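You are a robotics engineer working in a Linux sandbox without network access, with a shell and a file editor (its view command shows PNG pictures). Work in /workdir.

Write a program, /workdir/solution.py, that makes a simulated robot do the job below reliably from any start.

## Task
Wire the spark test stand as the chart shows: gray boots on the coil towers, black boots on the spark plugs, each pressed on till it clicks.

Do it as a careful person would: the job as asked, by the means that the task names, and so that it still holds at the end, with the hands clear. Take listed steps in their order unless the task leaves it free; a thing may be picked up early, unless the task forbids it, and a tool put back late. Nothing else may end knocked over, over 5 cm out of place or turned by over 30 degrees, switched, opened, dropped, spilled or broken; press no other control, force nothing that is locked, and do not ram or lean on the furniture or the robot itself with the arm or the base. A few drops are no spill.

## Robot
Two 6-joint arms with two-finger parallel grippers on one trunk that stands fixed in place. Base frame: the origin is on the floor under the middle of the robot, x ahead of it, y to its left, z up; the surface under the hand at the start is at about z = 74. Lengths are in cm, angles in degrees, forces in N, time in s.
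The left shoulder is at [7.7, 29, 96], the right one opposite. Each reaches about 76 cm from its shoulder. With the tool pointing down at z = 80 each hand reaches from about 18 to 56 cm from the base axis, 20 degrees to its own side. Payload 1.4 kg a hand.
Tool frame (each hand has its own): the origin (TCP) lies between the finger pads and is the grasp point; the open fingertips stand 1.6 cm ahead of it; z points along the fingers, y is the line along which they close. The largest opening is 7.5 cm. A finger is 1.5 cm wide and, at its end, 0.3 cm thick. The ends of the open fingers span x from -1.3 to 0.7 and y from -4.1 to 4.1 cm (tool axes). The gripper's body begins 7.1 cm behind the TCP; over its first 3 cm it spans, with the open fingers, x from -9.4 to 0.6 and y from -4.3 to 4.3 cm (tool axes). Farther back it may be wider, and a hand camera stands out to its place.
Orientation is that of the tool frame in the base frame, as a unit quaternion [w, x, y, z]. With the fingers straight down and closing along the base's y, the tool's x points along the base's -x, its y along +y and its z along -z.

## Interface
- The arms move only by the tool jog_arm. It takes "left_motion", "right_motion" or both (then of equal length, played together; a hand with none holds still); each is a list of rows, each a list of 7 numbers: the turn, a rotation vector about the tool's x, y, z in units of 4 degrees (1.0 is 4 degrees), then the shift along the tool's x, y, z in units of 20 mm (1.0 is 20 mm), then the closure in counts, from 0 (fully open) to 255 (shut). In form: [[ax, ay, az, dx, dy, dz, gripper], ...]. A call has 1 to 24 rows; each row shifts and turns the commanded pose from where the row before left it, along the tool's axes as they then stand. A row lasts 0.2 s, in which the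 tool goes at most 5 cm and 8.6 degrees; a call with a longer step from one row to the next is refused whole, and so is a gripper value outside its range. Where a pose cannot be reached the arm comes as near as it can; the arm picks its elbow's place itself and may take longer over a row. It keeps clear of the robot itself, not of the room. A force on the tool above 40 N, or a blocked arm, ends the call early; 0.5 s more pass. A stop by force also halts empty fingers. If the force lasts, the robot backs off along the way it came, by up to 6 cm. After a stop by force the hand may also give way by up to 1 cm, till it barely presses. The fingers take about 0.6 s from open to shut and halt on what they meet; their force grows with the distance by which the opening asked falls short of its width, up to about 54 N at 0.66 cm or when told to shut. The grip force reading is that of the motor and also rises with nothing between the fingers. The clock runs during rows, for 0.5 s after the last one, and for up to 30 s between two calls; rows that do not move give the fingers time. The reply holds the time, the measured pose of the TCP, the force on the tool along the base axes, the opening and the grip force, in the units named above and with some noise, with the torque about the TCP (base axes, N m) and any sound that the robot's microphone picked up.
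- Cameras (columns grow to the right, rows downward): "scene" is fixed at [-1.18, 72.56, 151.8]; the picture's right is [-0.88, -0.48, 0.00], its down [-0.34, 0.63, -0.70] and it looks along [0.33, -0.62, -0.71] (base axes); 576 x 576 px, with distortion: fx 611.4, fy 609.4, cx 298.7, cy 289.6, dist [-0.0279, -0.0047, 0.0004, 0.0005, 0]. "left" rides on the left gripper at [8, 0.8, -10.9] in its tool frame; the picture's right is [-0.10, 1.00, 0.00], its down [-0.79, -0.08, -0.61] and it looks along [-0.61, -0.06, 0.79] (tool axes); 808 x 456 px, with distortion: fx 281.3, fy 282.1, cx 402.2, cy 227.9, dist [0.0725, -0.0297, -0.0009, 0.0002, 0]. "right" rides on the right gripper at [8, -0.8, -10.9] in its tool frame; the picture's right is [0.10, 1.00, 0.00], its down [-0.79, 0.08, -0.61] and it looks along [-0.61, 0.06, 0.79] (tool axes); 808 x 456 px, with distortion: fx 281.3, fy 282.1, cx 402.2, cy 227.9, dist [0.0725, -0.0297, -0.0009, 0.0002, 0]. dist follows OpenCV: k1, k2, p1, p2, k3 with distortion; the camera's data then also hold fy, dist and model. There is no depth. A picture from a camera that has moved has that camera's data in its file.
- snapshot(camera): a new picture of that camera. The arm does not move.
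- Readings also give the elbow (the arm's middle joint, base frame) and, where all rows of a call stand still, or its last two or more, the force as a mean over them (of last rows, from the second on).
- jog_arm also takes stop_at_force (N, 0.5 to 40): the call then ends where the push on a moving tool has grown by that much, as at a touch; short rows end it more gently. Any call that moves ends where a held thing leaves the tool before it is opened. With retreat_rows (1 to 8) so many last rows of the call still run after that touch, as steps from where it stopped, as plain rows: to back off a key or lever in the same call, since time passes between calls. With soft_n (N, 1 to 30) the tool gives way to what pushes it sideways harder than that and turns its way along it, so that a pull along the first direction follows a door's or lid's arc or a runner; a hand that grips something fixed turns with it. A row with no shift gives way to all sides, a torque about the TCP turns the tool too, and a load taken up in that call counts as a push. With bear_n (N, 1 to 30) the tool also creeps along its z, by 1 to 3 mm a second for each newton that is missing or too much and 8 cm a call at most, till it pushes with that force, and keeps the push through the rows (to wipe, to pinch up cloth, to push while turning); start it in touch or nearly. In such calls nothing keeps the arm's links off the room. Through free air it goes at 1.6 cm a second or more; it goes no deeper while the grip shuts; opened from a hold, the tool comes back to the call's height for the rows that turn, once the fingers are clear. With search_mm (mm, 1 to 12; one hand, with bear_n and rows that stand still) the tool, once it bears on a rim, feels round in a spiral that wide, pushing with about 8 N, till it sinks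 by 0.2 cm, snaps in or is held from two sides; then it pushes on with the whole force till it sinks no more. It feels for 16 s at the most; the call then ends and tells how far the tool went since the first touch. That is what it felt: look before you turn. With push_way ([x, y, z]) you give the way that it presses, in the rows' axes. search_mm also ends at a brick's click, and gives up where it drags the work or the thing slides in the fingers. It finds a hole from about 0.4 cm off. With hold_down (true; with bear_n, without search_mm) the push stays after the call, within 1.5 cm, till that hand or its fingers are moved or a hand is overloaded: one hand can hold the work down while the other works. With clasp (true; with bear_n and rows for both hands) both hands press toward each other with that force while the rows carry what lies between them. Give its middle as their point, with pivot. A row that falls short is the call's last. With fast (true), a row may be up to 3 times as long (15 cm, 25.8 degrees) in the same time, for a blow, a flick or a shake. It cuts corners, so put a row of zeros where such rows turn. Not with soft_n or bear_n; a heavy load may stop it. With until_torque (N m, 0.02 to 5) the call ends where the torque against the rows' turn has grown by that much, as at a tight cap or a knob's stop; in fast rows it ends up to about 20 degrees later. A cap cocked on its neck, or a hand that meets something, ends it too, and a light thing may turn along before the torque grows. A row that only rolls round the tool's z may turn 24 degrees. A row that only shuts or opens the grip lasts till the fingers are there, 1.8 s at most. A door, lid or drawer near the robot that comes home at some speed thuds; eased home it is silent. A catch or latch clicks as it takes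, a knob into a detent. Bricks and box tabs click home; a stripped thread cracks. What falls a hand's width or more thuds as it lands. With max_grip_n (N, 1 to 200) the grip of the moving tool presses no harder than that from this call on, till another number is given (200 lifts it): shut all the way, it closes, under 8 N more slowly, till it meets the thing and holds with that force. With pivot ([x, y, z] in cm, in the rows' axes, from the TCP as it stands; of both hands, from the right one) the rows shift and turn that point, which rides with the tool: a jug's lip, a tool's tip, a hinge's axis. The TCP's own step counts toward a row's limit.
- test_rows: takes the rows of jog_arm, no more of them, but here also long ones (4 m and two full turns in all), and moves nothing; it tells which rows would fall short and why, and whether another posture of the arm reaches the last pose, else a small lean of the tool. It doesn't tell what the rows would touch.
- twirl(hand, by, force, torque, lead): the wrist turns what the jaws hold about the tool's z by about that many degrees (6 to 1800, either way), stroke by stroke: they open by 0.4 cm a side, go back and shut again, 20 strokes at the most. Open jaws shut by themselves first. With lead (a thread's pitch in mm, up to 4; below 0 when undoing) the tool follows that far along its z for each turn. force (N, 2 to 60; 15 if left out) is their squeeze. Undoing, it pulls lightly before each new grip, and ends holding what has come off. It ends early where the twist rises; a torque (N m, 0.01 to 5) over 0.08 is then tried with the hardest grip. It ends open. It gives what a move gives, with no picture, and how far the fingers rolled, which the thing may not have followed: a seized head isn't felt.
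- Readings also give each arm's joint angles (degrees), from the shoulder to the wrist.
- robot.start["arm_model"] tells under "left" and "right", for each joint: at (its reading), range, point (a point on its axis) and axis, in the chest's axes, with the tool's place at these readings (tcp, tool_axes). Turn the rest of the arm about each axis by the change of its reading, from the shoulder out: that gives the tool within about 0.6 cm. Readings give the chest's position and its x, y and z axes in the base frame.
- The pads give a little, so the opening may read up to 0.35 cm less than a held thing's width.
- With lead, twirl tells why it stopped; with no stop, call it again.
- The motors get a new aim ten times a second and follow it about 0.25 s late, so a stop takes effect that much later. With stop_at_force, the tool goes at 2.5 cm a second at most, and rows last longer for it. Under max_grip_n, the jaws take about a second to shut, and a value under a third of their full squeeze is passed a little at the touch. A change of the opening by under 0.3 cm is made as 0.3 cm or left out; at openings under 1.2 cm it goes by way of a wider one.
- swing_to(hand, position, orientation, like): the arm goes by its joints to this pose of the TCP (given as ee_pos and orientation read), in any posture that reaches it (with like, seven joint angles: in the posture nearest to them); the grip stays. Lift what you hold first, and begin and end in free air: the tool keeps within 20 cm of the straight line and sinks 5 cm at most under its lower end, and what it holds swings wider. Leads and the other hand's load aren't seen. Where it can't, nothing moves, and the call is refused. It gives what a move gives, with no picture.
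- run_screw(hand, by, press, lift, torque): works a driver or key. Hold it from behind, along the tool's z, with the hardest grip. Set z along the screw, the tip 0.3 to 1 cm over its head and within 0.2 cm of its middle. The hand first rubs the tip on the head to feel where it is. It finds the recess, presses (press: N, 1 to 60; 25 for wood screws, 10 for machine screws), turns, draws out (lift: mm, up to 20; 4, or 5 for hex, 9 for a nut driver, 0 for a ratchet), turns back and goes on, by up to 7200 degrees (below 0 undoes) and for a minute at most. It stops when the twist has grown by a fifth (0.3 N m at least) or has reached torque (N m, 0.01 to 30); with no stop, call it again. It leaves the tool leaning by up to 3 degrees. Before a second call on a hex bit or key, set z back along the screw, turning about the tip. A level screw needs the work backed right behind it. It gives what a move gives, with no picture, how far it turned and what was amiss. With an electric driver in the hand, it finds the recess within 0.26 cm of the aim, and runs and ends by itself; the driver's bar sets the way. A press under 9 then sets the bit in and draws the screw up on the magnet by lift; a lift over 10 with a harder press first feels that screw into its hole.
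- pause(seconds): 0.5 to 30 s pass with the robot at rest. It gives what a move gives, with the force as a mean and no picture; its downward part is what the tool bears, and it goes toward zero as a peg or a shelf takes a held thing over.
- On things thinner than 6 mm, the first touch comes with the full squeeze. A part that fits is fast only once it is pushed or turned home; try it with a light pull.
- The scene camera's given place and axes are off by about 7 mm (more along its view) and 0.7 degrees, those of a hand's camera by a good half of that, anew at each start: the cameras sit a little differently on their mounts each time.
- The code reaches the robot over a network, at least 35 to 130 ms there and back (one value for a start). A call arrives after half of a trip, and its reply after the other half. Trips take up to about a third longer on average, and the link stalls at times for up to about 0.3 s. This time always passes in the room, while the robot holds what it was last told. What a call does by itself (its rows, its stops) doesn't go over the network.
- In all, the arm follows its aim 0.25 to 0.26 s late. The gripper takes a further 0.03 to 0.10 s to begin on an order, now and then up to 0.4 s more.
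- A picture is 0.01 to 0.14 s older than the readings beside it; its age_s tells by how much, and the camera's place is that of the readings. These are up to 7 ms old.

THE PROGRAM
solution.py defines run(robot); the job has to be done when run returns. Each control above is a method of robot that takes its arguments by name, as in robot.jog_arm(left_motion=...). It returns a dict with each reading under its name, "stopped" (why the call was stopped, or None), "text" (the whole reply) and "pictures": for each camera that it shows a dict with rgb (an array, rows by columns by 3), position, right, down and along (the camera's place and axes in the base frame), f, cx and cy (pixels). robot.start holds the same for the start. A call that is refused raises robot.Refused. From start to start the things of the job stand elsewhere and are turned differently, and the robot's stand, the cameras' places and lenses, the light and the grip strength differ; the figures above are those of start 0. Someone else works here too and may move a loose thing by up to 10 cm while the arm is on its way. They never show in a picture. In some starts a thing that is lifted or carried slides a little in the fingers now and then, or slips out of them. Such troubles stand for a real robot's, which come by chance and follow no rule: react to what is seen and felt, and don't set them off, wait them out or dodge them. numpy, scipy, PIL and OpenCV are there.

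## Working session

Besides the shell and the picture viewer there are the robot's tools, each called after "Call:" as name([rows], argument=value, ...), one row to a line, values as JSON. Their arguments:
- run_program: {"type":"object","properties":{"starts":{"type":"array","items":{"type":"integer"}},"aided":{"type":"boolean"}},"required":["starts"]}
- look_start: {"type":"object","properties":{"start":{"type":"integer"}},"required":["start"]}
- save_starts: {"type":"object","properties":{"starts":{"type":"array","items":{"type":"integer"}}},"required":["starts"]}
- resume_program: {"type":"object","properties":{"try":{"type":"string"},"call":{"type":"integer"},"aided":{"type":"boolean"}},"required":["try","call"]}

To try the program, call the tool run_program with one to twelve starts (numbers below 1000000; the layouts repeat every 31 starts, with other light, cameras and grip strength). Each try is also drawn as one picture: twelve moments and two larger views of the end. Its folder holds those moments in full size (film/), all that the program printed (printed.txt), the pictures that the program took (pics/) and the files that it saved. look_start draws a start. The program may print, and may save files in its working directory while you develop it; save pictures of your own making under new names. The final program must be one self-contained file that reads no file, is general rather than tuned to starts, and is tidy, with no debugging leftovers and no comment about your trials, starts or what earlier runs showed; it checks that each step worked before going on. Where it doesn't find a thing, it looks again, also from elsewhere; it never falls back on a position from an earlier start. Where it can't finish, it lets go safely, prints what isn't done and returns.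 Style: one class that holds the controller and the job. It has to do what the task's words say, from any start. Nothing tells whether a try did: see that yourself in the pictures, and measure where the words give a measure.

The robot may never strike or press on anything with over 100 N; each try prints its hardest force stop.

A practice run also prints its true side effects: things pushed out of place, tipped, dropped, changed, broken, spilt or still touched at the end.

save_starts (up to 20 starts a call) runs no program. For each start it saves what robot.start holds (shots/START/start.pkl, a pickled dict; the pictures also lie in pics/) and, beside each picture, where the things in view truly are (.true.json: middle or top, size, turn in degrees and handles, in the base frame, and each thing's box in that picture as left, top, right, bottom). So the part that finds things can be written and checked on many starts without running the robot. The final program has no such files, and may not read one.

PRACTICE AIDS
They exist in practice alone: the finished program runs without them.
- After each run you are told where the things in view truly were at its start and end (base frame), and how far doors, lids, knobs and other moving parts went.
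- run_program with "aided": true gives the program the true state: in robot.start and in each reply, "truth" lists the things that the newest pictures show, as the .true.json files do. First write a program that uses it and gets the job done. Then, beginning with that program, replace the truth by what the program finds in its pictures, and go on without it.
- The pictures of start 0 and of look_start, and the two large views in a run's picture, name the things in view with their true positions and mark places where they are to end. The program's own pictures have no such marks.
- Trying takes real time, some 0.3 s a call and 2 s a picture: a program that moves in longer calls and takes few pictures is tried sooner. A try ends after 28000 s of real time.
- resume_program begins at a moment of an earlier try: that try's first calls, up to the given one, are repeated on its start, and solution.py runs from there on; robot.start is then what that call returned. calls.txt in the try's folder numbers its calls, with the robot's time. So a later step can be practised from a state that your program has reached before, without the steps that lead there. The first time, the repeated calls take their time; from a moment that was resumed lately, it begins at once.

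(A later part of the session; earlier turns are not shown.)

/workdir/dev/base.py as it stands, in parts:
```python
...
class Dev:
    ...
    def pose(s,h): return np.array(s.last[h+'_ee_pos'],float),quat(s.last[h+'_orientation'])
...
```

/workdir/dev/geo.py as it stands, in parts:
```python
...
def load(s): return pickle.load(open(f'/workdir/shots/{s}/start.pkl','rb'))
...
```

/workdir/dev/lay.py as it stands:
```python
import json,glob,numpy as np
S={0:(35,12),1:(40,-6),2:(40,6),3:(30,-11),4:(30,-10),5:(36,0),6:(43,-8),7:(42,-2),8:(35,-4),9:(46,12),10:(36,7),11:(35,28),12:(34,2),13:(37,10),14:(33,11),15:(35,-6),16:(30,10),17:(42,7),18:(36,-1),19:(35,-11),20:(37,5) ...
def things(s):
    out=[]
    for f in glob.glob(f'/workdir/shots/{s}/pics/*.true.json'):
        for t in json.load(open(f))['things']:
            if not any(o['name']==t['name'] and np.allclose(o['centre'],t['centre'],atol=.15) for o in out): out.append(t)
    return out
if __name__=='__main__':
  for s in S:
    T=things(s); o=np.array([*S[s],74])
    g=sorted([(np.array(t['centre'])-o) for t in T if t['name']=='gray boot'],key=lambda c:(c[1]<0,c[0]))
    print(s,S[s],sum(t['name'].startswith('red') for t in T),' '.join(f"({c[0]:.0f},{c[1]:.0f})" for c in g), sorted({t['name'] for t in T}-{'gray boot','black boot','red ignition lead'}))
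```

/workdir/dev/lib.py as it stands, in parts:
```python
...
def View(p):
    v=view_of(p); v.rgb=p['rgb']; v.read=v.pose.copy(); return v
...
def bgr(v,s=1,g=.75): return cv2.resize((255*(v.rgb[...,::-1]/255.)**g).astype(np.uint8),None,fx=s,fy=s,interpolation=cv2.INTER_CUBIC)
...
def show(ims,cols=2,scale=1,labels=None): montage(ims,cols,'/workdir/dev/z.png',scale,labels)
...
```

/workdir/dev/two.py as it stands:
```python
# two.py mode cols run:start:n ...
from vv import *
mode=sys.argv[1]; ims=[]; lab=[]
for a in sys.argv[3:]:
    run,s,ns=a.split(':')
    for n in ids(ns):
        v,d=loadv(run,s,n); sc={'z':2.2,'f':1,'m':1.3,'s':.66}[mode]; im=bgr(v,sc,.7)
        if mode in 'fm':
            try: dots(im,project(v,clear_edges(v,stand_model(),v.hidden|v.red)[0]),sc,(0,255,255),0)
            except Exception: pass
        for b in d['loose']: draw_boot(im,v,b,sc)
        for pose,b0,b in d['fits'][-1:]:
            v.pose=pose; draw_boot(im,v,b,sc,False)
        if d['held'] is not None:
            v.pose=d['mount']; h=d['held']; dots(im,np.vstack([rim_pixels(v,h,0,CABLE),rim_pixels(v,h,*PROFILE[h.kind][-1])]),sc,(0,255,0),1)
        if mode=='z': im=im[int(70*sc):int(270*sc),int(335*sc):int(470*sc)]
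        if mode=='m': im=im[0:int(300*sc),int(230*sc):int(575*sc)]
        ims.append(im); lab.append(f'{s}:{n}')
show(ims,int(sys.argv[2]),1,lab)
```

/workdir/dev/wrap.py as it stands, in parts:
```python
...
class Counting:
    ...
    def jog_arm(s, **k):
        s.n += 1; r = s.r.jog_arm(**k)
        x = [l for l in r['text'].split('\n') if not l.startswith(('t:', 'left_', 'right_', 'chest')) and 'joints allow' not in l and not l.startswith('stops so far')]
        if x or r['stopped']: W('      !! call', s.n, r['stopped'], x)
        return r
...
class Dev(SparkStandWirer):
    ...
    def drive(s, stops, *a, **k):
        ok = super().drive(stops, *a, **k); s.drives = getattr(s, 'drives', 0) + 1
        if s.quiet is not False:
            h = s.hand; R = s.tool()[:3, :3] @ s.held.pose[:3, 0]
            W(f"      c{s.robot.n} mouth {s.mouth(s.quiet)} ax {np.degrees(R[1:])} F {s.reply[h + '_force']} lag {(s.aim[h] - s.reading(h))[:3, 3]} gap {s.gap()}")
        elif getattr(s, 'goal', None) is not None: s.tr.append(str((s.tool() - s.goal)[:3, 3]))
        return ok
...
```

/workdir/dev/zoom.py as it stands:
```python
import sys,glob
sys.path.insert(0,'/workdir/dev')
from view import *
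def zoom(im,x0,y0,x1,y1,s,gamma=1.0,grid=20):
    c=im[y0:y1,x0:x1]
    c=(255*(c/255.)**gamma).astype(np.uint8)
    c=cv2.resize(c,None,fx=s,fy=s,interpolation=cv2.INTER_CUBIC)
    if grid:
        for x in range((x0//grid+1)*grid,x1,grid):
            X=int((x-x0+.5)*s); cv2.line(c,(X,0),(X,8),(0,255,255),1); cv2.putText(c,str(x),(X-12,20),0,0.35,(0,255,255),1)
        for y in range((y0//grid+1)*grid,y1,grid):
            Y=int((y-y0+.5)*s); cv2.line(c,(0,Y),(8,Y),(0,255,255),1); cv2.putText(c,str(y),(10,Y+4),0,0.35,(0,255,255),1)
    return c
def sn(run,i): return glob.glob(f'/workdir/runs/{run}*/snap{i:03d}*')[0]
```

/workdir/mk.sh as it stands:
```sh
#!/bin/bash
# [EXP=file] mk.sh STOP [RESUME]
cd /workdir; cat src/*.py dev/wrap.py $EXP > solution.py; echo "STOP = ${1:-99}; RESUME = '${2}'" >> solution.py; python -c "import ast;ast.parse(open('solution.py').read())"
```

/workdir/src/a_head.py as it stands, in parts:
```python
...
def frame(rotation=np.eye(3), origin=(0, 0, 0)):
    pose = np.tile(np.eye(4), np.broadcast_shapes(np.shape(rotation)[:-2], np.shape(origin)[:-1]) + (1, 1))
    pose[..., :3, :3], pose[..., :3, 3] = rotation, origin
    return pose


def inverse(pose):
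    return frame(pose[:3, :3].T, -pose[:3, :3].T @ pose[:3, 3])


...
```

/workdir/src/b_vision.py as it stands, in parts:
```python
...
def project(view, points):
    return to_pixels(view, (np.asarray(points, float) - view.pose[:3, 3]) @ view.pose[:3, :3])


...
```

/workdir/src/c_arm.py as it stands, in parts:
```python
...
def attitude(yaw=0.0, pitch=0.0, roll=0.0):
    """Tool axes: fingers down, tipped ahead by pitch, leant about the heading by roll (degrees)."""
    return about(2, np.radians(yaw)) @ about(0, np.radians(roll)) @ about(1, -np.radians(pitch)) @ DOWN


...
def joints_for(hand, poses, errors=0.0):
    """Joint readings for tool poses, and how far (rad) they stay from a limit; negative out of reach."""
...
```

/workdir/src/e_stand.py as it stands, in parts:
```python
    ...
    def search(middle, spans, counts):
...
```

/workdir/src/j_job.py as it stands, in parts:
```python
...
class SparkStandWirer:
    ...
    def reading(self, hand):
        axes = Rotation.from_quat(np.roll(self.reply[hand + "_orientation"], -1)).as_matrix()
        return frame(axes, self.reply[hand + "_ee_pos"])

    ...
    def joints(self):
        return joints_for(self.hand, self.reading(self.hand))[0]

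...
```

View /workdir/dev/z.png

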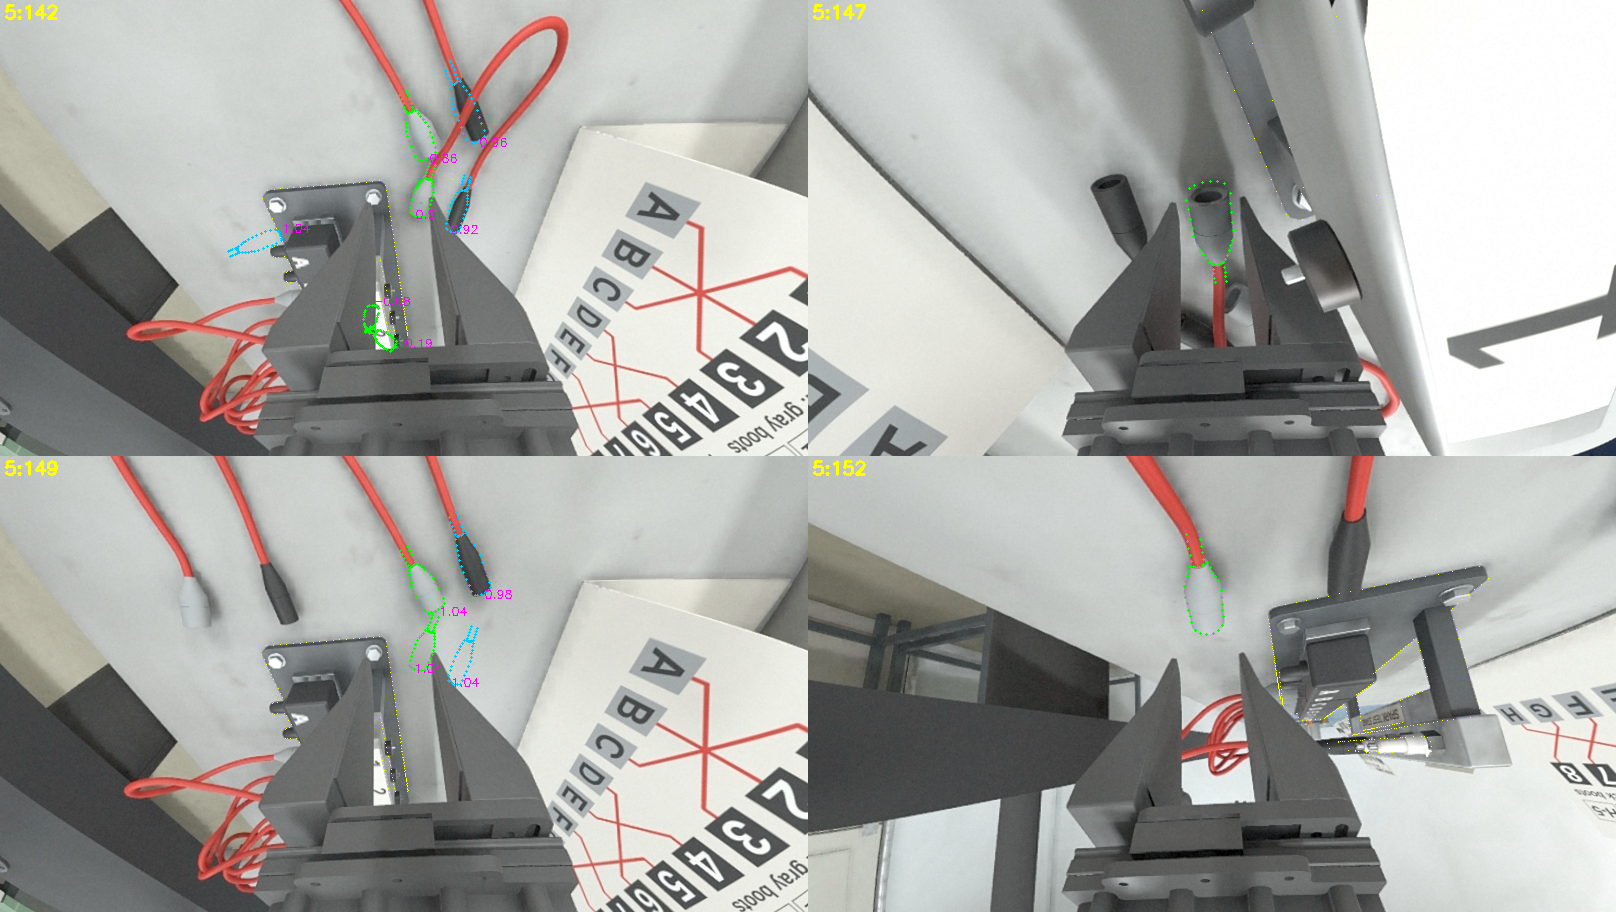

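```bash
cd /workdir; python dev/lg.py 20 5 16 pb | cut -c1-150 | tail -6;  python dev/lg.py 20 24 6 pb | cut -c1-150| tail -6; python dev/lg.py 20 24 12-13 pf | cut -c1-150; python dev/lg.py 20 20 12 prf | cut -c1-200; python dev/lg.py 20 5 11-12 prf | cut -c1-200 | tail -12; cd dev; python two.py f 2 20:24:114,116,117,118
```

```text
# LEAD look 159 g[-4.27 25.17 0.79] yaw-95 up14 m1.04 wing 1 ends 2 others 1
   plan g[-4.27 25.17 0.79] yaw-95 up14 m1.04 -> left cost 0.80 grip [2.37 0 0.8] y-0 l0 p27 cpu 0.3
   plan g[-4.27 25.17 0.79] yaw-95 up14 m1.04 -> left cost 0.80 grip [2.37 0 0.8] y-0 l0 p27 cpu 0.3
   plan g[-4.11 24.86 1.3] yaw-94 up17 m1.04 -> left cost 0.08 grip [2.16 0 0.49] y-0 l0 p32 cpu 0.1
   boot g[-4.21 23.67 1.02] yaw-94 up14 m0.86
# NOTE c761 look 163 move B to B: the boot has slipped
   plan g[10.18 -22.06 1.02] yaw82 up4 m1.04 -> right cost 0.35 grip [2.07 0 0.8] y-0 l0 p27 cpu 0.2
   plan g[10.26 -21.96 0.91] yaw82 up0 m1.04 -> right cost 1.74 grip [2 0 0.74] y-0 l0 p32 cpu 0.1
   boot g[10.27 -22.22 1.06] yaw82 up-1 m1.04
!! call 288 None ["right hand out of reach, approached as far as the arm can: row 12 (row 12: the arm would meet the robot's body; short by 0.5 cm and
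# NOTE c288 look 67 move G to G: the arm was stopped on its way
!! call 289 None ["right hand out of reach, approached as far as the arm can: row 1 (row 1: the arm would meet the robot's body; short by 2.5 cm and 0
== op 12 D->6 c526 t724 real 1478
   plan b[4.97 6 10.35] yaw0 up0 m0.00 -> right cost 0.04 grip [2.8 -0.06 0.53] y-0 l7 p27 cpu 0.3
   follow c540 [2.53 -5.48 14.34] y-1 l1 p28 F [1.0, 1.1, 0.2] gap 1.64
   follow c546 [2.34 4.01 12.93] y0 l3 p27 F [-6.1, -9.2, -1.5] gap 1.6
# NOTE c556 look 118 move D to 6: the hand didn't get to the post
== op 13 D->6 c561 t769 real 1595
# BLACK look 120 b[-0.42 7.94 1.42] yaw8 up4 m0.90
   plan b[-0.42 7.94 1.42] yaw8 up4 m0.90 -> left cost 3.78 grip [1.63 0.16 0.65] y-0 l-14 p38 cpu 0.2
   plan b[-0.47 8.08 1.74] yaw10 up10 m0.88 -> left cost 1.63 grip [1.63 0.16 0.65] y-0 l-14 p38 cpu 0.1
   follow c578 [-2.09 8.85 5.94] y8 l-14 p50 F [1.7, -1.2, -0.4] gap 1.6
   follow c579 [1.27 -5.81 13.76] y-0 l1 p34 F [-0.9, 1.5, 0.2] gap 1.58
== op 12 D->6 c507 t679 real 1333
   plan b[4.78 6 10.35] yaw0 up0 m0.00 -> right cost 0.01 grip [2.85 0 0.57] y-0 l0 p22 cpu 0.4
   reach c512 [4.96 6.11 10.93] y-2 l0 p22 [-0.25 0.1 0.06] [-0.05 0.11 0.1] [-0.06 -0.1 -0.17] F [5.0, 7.2, 0.4]
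   follow c522 [2.27 -6.1 13.56] y-0 l-0 p21 F [-0.4, 2.6, 0.6] gap 1.66
   reach c525 [3.26 -6.02 10.7] y0 l-0 p23 [-0.23 -0.13 0.09] [-0.03 0.01 -0.01] F [-2.4, -1.5, 0.1]
   reach c546 [6.02 -6.19 15.73] y1 l-1 p23 [0.16 0.68 -0.67] [-0.02 0.26 -0.09] F [3.2, 3.1, -1.1]
== op 12 H->5 c546 t692 real 1398
# BLACK look 114 b[-1.16 -21.04 0.78] yaw-12 up-1 m1.04
   plan b[-1.16 -21.04 0.78] yaw-12 up-1 m1.04 -> right cost 1.84 grip [2.95 0 0.96] y-0 l0 p9 cpu 0.3
   plan b[-1.23 -21.05 0.86] yaw-13 up-2 m1.04 -> right cost 1.49 grip [2.05 -0.12 0.95] y-0 l7 p9 cpu 0.2
   reach c555 [-1.76 -21.33 4.01] y-13 l7 p7 [0.1 0.02 -0.18] [-0.11 0.04 -0.1] [0.07 -0.08 0.03] F [0.9, -0.2, -2.5]
   reach c557 [-1.77 -20.9 1.85] y-13 l7 p7 [0.1 -0.05 0.1] F [0.3, 0.7, 1.4]
   follow c560 [-1.52 -21.58 5.83] y-13 l7 p8 F [3.2, 1.3, -1.8] gap 1.61
   follow c561 [1.42 -2.31 14.52] y1 l-1 p10 F [-2.8, -2.9, 0.0] gap 1.61
   reach c566 [2.43 -1.98 11.37] y-0 l0 p8 [-0.59 -0.63 0.28] [-0.45 -0.34 -0.07] [-0.28 -0.18 -0.21] [-0.27 -0.18 -0.22] F [1.9, 1.4, 0.7]
   reach c571 [2.42 -2 11.37] y0 l-0 p10 [-0.3 -0.21 -0.26] [-0.27 -0.2 -0.2] [-0.23 -0.23 -0.24] [-0.17 -0.13 -0.25] F [-1.2, -1.1, 0.4]
   reach c576 [2.41 -2.02 11.37] y0 l-0 p9 [-0.17 -0.18 -0.23] [-0.27 -0.25 -0.25] [-0.21 -0.27 -0.22] [-0.17 -0.23 -0.24] F [-4.1, -3.6, 1.3]
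   reach c598 [5.44 -2.38 16.41] y2 l-0 p10 [0.12 1.28 -0.37] [-0.26 0.1 -0.31] F [0.2, -0.6, 0.3]
```

View /workdir/dev/z.png

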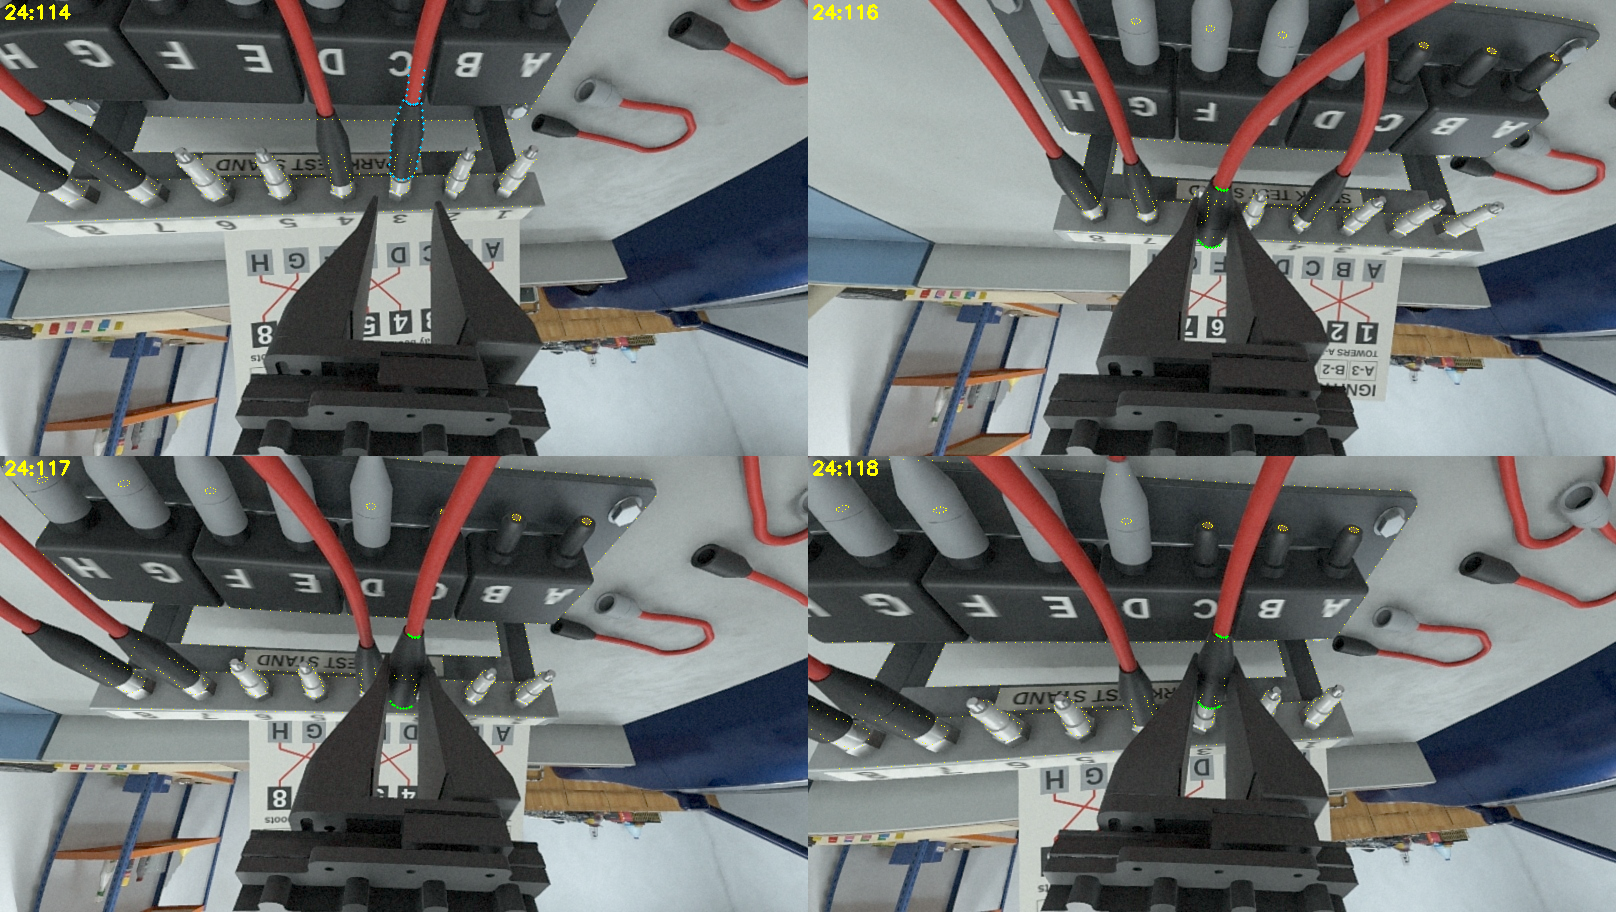

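```bash
cd /workdir; grep -B4 -A3 "stopped in row" runs/020_start5/log.txt | grep -v "None \[" | cut -c1-260; grep -B5 "call 418 stopped" runs/020_start1/log.txt | grep -v "None \[" | cut -c1-260; python - <<'E'
import re,glob,numpy as np
for f in sorted(glob.glob('runs/020_*/log.txt')):
    L=[l for l in open(f) if 'None [' not in l]; E=[];n=[]; lat=[]
    for i,l in enumerate(L):
        if l.startswith('    reach') and i+2<len(L) and L[i+2].startswith('    held'):
            e=[np.linalg.norm(np.array(x.split(),float)[1:]) for x in re.findall(r'\[([-\d. ]*)\]',l)[1:]]
            E.append(e+[e[-1]]*(4-len(e))); n.append(len(e))
        if l.startswith('    slide') and L[i-1].startswith('    held'):
            m=np.array(re.search(r'mouth \[(.*?)\]',L[i-1])[1].split(),float); lat.append(np.hypot((m[1]%4)-2,m[2]-(3.76 if m[2]<7 else 10.35)))
    print(f[5:17],len(E),'lateral by iteration: median',np.median(E,0).round(2),'90%',np.percentile(E,90,axis=0).round(2),'slides',len(lat),np.sort(lat)[-4:].round(2), 'backouts',sum('-0.5' in l for l in L if l.startswith('    slide')))
E
```

```text
    look 176 c803 l share 0.84 at [-3.98 25.84  6.65] y-85 l0 p40 corr [ 0.08 -0.08  0.19] [ 0.26 -0.08  0.13] gap 3.23 cpu 1.6
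    plan g[-3.65 24.8   1.23] yaw-84 up16 m1.02 -> left cost 0.09 grip [2.16 0.   0.49] y-0 l0 p32 cpu 0.1
    reach c805 [-3.72 25.46  3.84] y-84 l0 p48 [-0.11 -0.11 -0.01] [-0.02  0.02 -0.09] F [-1.5, -0.4, 0.9]
    look 177 c806 l share 0.84 at [-3.77 25.29  3.72] y-84 l0 p48 corr [-0.03 -0.18 -0.03] [ 0.09 -0.23  0.26] gap 3.23 cpu 1.6
      !! call 807 stopped in row 3 (left hand): the force on the tool passed its limit at 40 N (the readings are from after the stop); the commanded pose is now the measured one ['stops so far: 1, the hardest at 40 N', 'stopped in row 3 (left hand): the force 
    reach c807 [-3.62 23.88  1.55] y-82 l0 p51 [0.04 0.2  0.05] F [-0.4, 0.6, -0.1]
    look 178 c808 l share 0.55 at [-3.46 24.22  1.58] y-82 l0 p51 corr [ 0.12  0.14 -0.02] [ 0.14 -0.05  0.14] gap 3.23 cpu 1.6
    boot g[-3.18 20.36  0.9 ] yaw-81 up16 m0.88 
    reach c416 [ -0.97 -22.77   1.89] y88 l0 p22 [ 0.41 -0.15 -0.23] [ 0.38 -0.13 -0.26] [ 0.33 -0.09 -0.28] F [3.1, -1.8, 6.4]
    look 99 c417 r share 0.80 at [ -0.56 -22.99   1.71] y88 l-1 p21 corr [ 0.08 -0.13  0.1 ] [-0.06 -0.26 -0.3 ] gap 3.21 cpu 1.6
    boot g[ -1.   -22.81   1.08] yaw88 up-0 m1.04 
      !! call 418 stopped in row 1 (right hand): the force on the tool passed its limit at 40 N (the readings are from after the stop); the commanded pose is now the measured one ['stops so far: 2, the hardest at 60 N', 'stopped in row 1 (right hand): the forc
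020_start1/l 9 lateral by iteration: median [0.12 0.07 0.05 0.05] 90% [0.28 0.13 0.1  0.09] slides 8 [0.08 0.11 0.14 0.15] backouts 0
020_start20/ 24 lateral by iteration: median [0.13 0.06 0.05 0.04] 90% [0.27 0.16 0.1  0.08] slides 20 [0.12 0.14 0.15 0.15] backouts 0
020_start24/ 24 lateral by iteration: median [0.2  0.1  0.06 0.05] 90% [0.38 0.22 0.17 0.13] slides 20 [0.12 0.13 0.14 0.15] backouts 0
020_start5/l 21 lateral by iteration: median [0.18 0.09 0.07 0.06] 90% [0.33 0.28 0.28 0.28] slides 15 [0.11 0.13 0.14 0.28] backouts 0
```

```bash
cd /workdir/dev; cat > t30.py <<'E'
from lib import *
from lay import S
ims=[];N=[int(a) for a in sys.argv[1].split(',')]
for s in N:
    st=pickle.load(open(f'/workdir/shots/{s}/start.pkl','rb')); v=View(st['pictures']['scene'])
    k=4; xs=np.arange(45,-20,-1/k); ys=np.arange(55,-55,-1/k)
    G=np.stack(np.meshgrid(xs,ys,indexing='ij'),-1); P=np.dstack([G+S[s],np.full(G.shape[:2],74.3)])
    u=project(v,P).astype(np.float32); im=cv2.remap(bgr(v),u[...,0],u[...,1],cv2.INTER_LINEAR)
    for x in range(-20,45,10):
        for y in range(-50,51,10): cv2.circle(im,((55-y)*k,(45-x)*k),1+(x==0 or y==0),(255,0,0),-1)
    ims.append(im)
show(ims,4,1,N)
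E
python t30.py 1,3,5,8,9,10,12,14,16,19,22,27,0,6,11,30
```

```text
(no output)
```

View /workdir/dev/z.png

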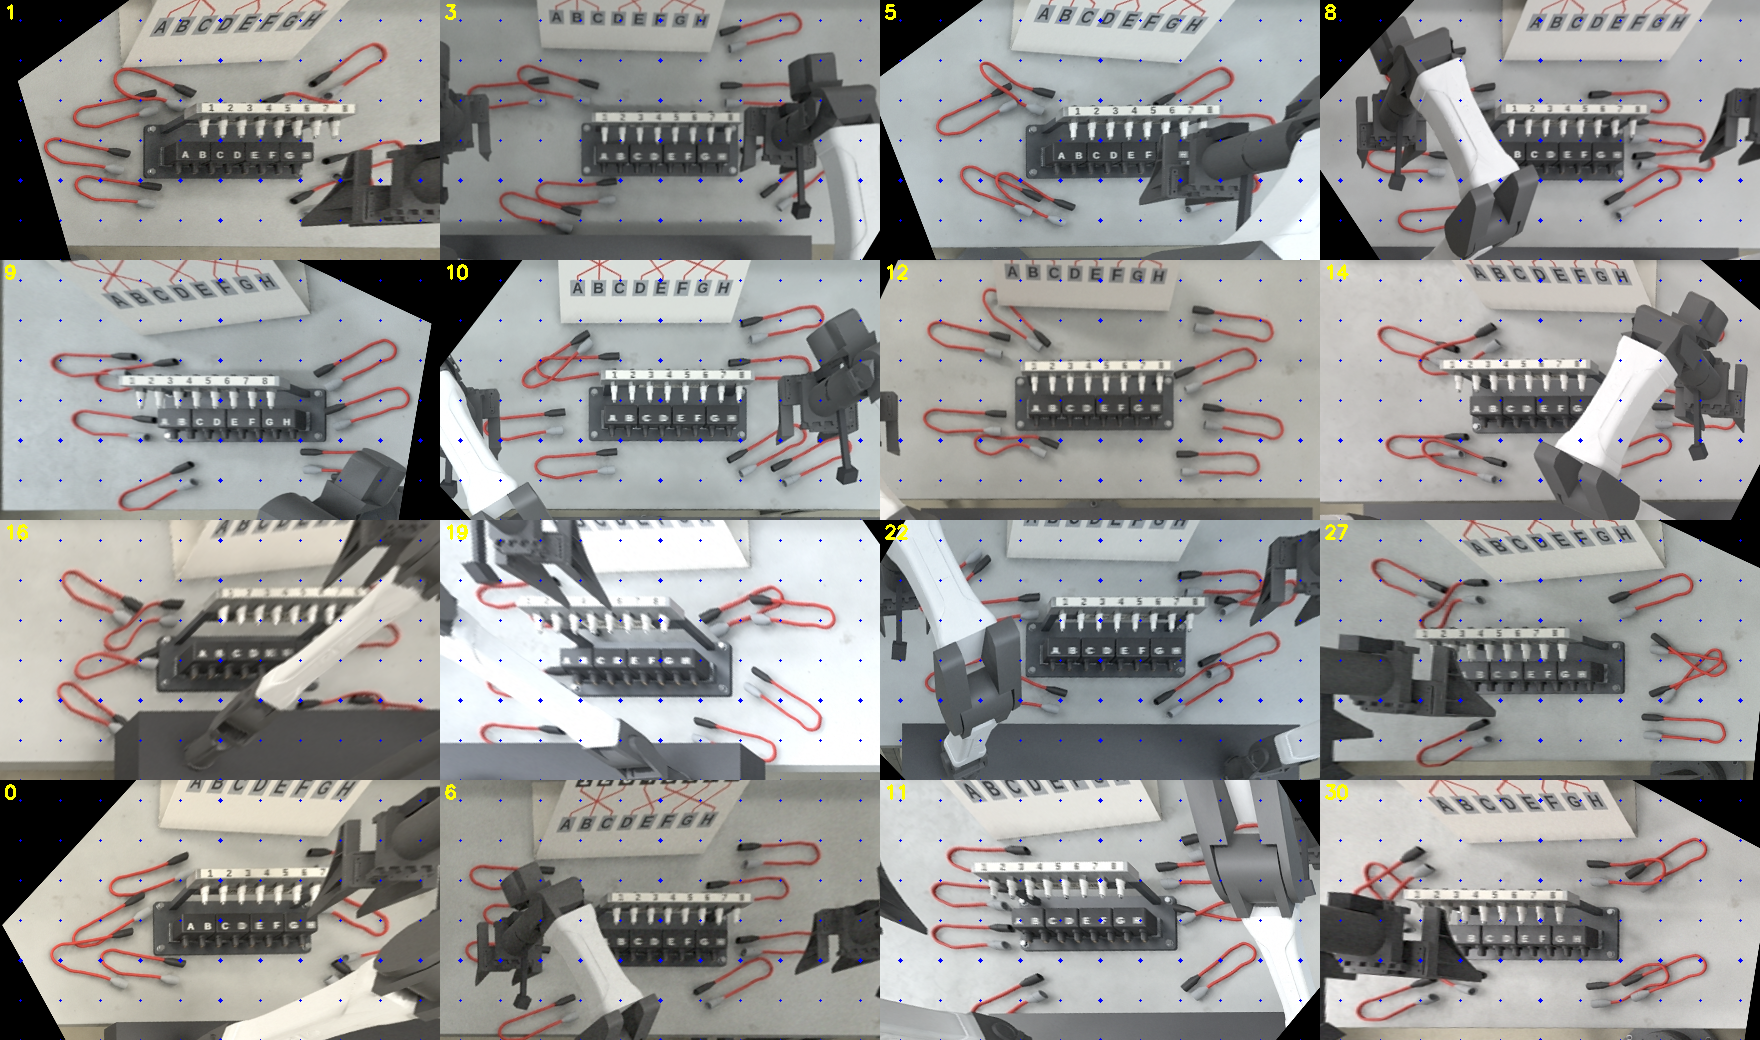

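```bash
cd /workdir/dev; cat > t31.py <<'E'
from lib import *
for s in (1,5,20,24):
    T=np.degrees([np.r_[d['trim'][d['hand']]] for d in (pickle.load(open(f,'rb')) for f in sorted(glob.glob(f'/workdir/runs/020_start{s}/ck*.pkl'))[1:])])
    print(s,T.mean(0),T.std(0),abs(T).max(0))
E
python t31.py; python - <<'E'
import json
print(open('/workdir/runs/020_start1/calls.txt').read()[:900])
E
```

```text
1 [ 0.   -0.06 -0.08 -0.33 -0.38 -0.06] [0.09 0.1  0.4  0.45 0.06 0.14] [0.16 0.19 0.58 1.05 0.48 0.25]
5 [ 0.03  0.32 -0.38 -0.19 -0.51  0.76] [0.14 0.34 0.39 0.59 0.26 0.86] [0.28 0.8  0.8  1.42 1.14 2.  ]
20 [-0.04  0.06 -0.13  0.03 -0.34  0.26] [0.09 0.31 0.4  0.81 0.33 0.72] [0.19 0.8  0.8  2.   0.9  1.77]
24 [ 0.06 -0.01  0.17 -0.39 -0.37 -0.07] [0.12 0.36 0.38 0.85 0.24 0.42] [0.28 0.8  0.8  2.   0.68 1.02]
1 0.7 s snapshot
2 3.8 s jog_arm
3 4.7 s jog_arm
4 4.8 s snapshot
5 8.9 s jog_arm
6 9.0 s snapshot
7 11.2 s jog_arm
8 12.2 s jog_arm
9 12.2 s snapshot
10 16.2 s jog_arm
11 17.6 s jog_arm
12 23.0 s jog_arm
13 23.7 s jog_arm
14 23.8 s snapshot
15 27.5 s jog_arm
16 27.5 s snapshot
17 31.5 s jog_arm
18 31.5 s snapshot
19 36.8 s jog_arm
20 36.9 s snapshot
21 44.2 s jog_arm
22 44.3 s snapshot
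23 45.6 s jog_arm
24 46.7 s jog_arm
25 46.7 s snapshot
26 48.0 s jog_arm
27 48.9 s jog_arm
28 49.0 s snapshot
29 50.0 s jog_arm
30 51.1 s jog_arm
31 54.9 s jog_arm
32 59.9 s jog_arm
33 61.7 s jog_arm
34 61.7 s snapshot
35 63.0 s jog_arm
36 63.0 s snapshot
37 64.0 s jog_arm
38 65.0 s jog_arm
39 65.0 s snapshot
40 66.1 s jog_arm
41 67.1 s jog_arm
42 68.0 s jog_arm
43 69.0 s jog_arm
44 69.9 s jog_arm
45 70.9 s jog_arm
46 71.9 s jog_arm
47 72.8 s jog_arm
48 73.8 s jog_arm
49 74.8 s jog_arm
50 75.7 s jog_arm
5
```

```bash
cd /workdir; cat > dev/xc.py <<'E'
class Dev(Dev):
    def run(s):
        s.hand = 'left'; R = s.robot.r
        def rep(tag):
            d = np.degrees(joints_for('left', s.aim['left'])[0] - s.joints())
            print(tag, 't%.1f' % s.reply['t'], 'aim-read', (s.aim['left'] - s.reading('left'))[:3, 3], d.round(1))
        def tour(tag):
            for p, a in (([35, 30, 95], (0, 10)), ([45, 45, 85], (-60, 20)), ([30, 20, 92], (30, 0))):
                s.drive([joints_for('left', frame(attitude(*a), p))[0]], 4); rep(tag)
        def swing(pose):
            q = np.roll(Rotation.from_matrix(pose[:3, :3]).as_quat(), 1)
            s.reply = R.swing_to(hand='left', position=[float(v) for v in pose[:3, 3]], orientation=[float(v) for v in q], like=s.reply['left_joint angles'])
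            s.aim['left'] = pose; rep('swing'); print([l for l in s.reply['text'].split('\n') if not l.startswith(('t:', 'left_', 'right_', 'chest'))])
        tour('fresh')
        swing(frame(origin=1 * Z) @ s.aim['left']); tour('swung')
        s.drive([joints_for('left', frame(attitude(0, 25), [40, 55, 78]))[0]], 4)
        print(s.drive([joints_for('left', frame(attitude(0, 25), [40, 55, 66]))[0]], 1), s.reply['stopped']); tour('stopped')
        swing(s.aim['left']); tour('swung')
        s.drive([joints_for('left', frame(attitude(0, 40), [34, 30, 82]))[0]], 4); rep('near')
        rows = [np.r_[0, 0, 0, inverse(s.aim['left'])[:3, :3] @ [-0.5, 0, 0]]] * 8
        for way in (1, -1):
            s.reply = R.jog_arm(left_motion=[[*map(float, way * r), 0] for r in rows]); print(s.reading('left')[:3, 3], s.reply['stopped'], [l[:400] for l in s.reply['text'].split('\n') if 'reach' in l])
        rep('back'); tour('after')
E
EXP=dev/xc.py ./mk.sh 99
```

```text
(no output)
```

Call:
run_program(starts=[1])

```text
start 1: the program ran to its end; ended at 69 s after 22 calls; force stops 1, the hardest at 49 N; side effects: none; picture: runs/021_start1/film.png
truly, at the start (base frame, cm): red ignition lead middle [38.1, 23.1, 74.5]; gray boot middle [34.6, 13.7, 75.0], turned 18.0 degrees; black boot middle [38.9, 12.6, 74.9], turned 98.0 degrees; red ignition lead middle [38.6, -36.0, 74.5]; gray boot middle [32.9, -28.1, 75.0], turned 51.0 degrees; black boot middle [36.5, -25.5, 74.9], turned 58.0 degrees; red ignition lead middle [47.1, 30.9, 74.5]; gray boot middle [42.9, 21.7, 75.0], turned 14.0 degrees; black boot middle [47.2, 20.3, 74.9], turned 95.0 degrees; red ignition lead middle [46.8, -44.2, 74.5]; gray boot middle [41.9, -35.4, 75.0],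 turned -168.0 degrees; black boot middle [46.0, -33.7, 74.9], turned 35.0 degrees; red ignition lead middle [63.7, 14.8, 75.0]; gray boot middle [58.9, 6.7, 75.1], turned 1.0 degrees; black boot middle [62.6, 4.2, 74.9], turned 17.0 degrees; red ignition lead middle [59.1, -28.8, 74.5]
truly, at the end (base frame, cm): red ignition lead middle [38.1, 23.1, 74.5]; gray boot middle [34.6, 13.7, 75.0], turned 18.0 degrees; black boot middle [38.9, 12.6, 74.9], turned 98.0 degrees; red ignition lead middle [38.6, -36.0, 74.5]; gray boot middle [32.9, -28.1, 75.0], turned 51.0 degrees; black boot middle [36.5, -25.5, 74.9], turned 58.0 degrees; red ignition lead middle [47.1, 30.9, 74.5]; gray boot middle [42.9, 21.7, 75.0], turned 14.0 degrees; black boot middle [47.2, 20.3, 74.9], turned 95.0 degrees; red ignition lead middle [46.8, -44.2, 74.5]; gray boot middle [41.9, -35.4, 75.0], turned -168.0 degrees; black boot middle [46.0, -33.7, 74.9], turned 35.0 degrees; red ignition lead middle [63.7, 14.8, 75.0]; gray boot middle [58.9, 6.7, 75.1], turned 1.0 degrees; black boot middle [62.6, 4.2, 74.9], turned 17.0 degrees; red ignition lead middle [59.1, -28.8, 74.5]
fresh t2.4 aim-read [0.06 0.09 0.05] [-0.3  0.1 -0.2  0.1 -0.3 -0.3]
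fresh t6.0 aim-read [ 0.16 -0.07 -0.04] [ 0.1  0.1 -0.1 -0.2 -0.2 -0.1]
fresh t11.0 aim-read [ 0.05  0.14 -0.05] [-0.3  0.2 -0.1  0.   0.  -0.3]
swing t11.7 aim-read [0.   0.07 0.1 ] [-0.1 -0.  -0.2  0.3  0.1 -0.2]
[]
swung t14.1 aim-read [ 0.07  0.07 -0.13] [-0.2 -0.   0.3 -0.5 -0.3 -0.4]
swung t17.7 aim-read [ 0.06 -0.02 -0.15] [ 0.1  0.3 -0.2 -0.   0.  -0. ]
swung t22.6 aim-read [-0.05 -0.02 -0.11] [0.2 0.2 0.  0.  0.2 0.3]
False stopped in row 7 (left hand): the force on the tool passed its limit at 49 N (the readings are from after the stop); the commanded pose is now the measured one
stopped t30.9 aim-read [-0.06  0.26  0.24] [-0.6 -0.4 -0.1  0.3 -0.2 -0.3]
stopped t34.4 aim-read [0.19 0.02 0.17] [-0.2 -0.2  0.1 -0.3 -0.8 -0.2]
stopped t39.4 aim-read [0.04 0.14 0.12] [-0.2 -0.7  0.4 -0.4  0.2 -0.2]
swing t40.2 aim-read [0.04 0.07 0.02] [-0.1 -0.3  0.2 -0.3  0.1 -0.2]
['stops so far: 1, the hardest at 49 N']
swung t42.5 aim-read [-0.05 -0.08  0.1 ] [ 0.1 -0.4  0.2 -0.  -0.1 -0.2]
swung t46.1 aim-read [-0.02 -0.02  0.04] [-0.1 -0.2  0.2 -0.  -0.3 -0.6]
swung t51.1 aim-read [-0.06  0.02  0.03] [ 0.1 -0.1  0.   0.1  0.1 -0.1]
near t54.2 aim-read [ 0.11  0.08 -0.07] [-0.2  0.4 -0.  -0.5 -0.3 -0.5]
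[32.24 29.94 81.95] None ["left hand out of reach, approached as far as the arm can: row 3 (row 3: the arm would meet the robot's body; short by 1.0 cm and 0.0 degrees)"]
[40.22 29.78 81.95] None []
back t57.5 aim-read [-6.22  0.22  0.05] [ -0.5 -13.4  13.6  -0.2  -0.3  -0.5]
after t60.7 aim-read [-6.13  0.08 -0.01] [ -0.1 -13.2  15.9  -2.5   0.1  -0.3]
after t64.3 aim-read [-6.31  0.01 -0.15] [ -3.  -13.7  24.   -9.1  -0.3  -3.3]
after t69.2 aim-read [-6.2   0.09 -0.01] [  2.7 -12.8  15.6  -2.9   0.2   2.7]
op -1 t 69.2 real 57 {}
```

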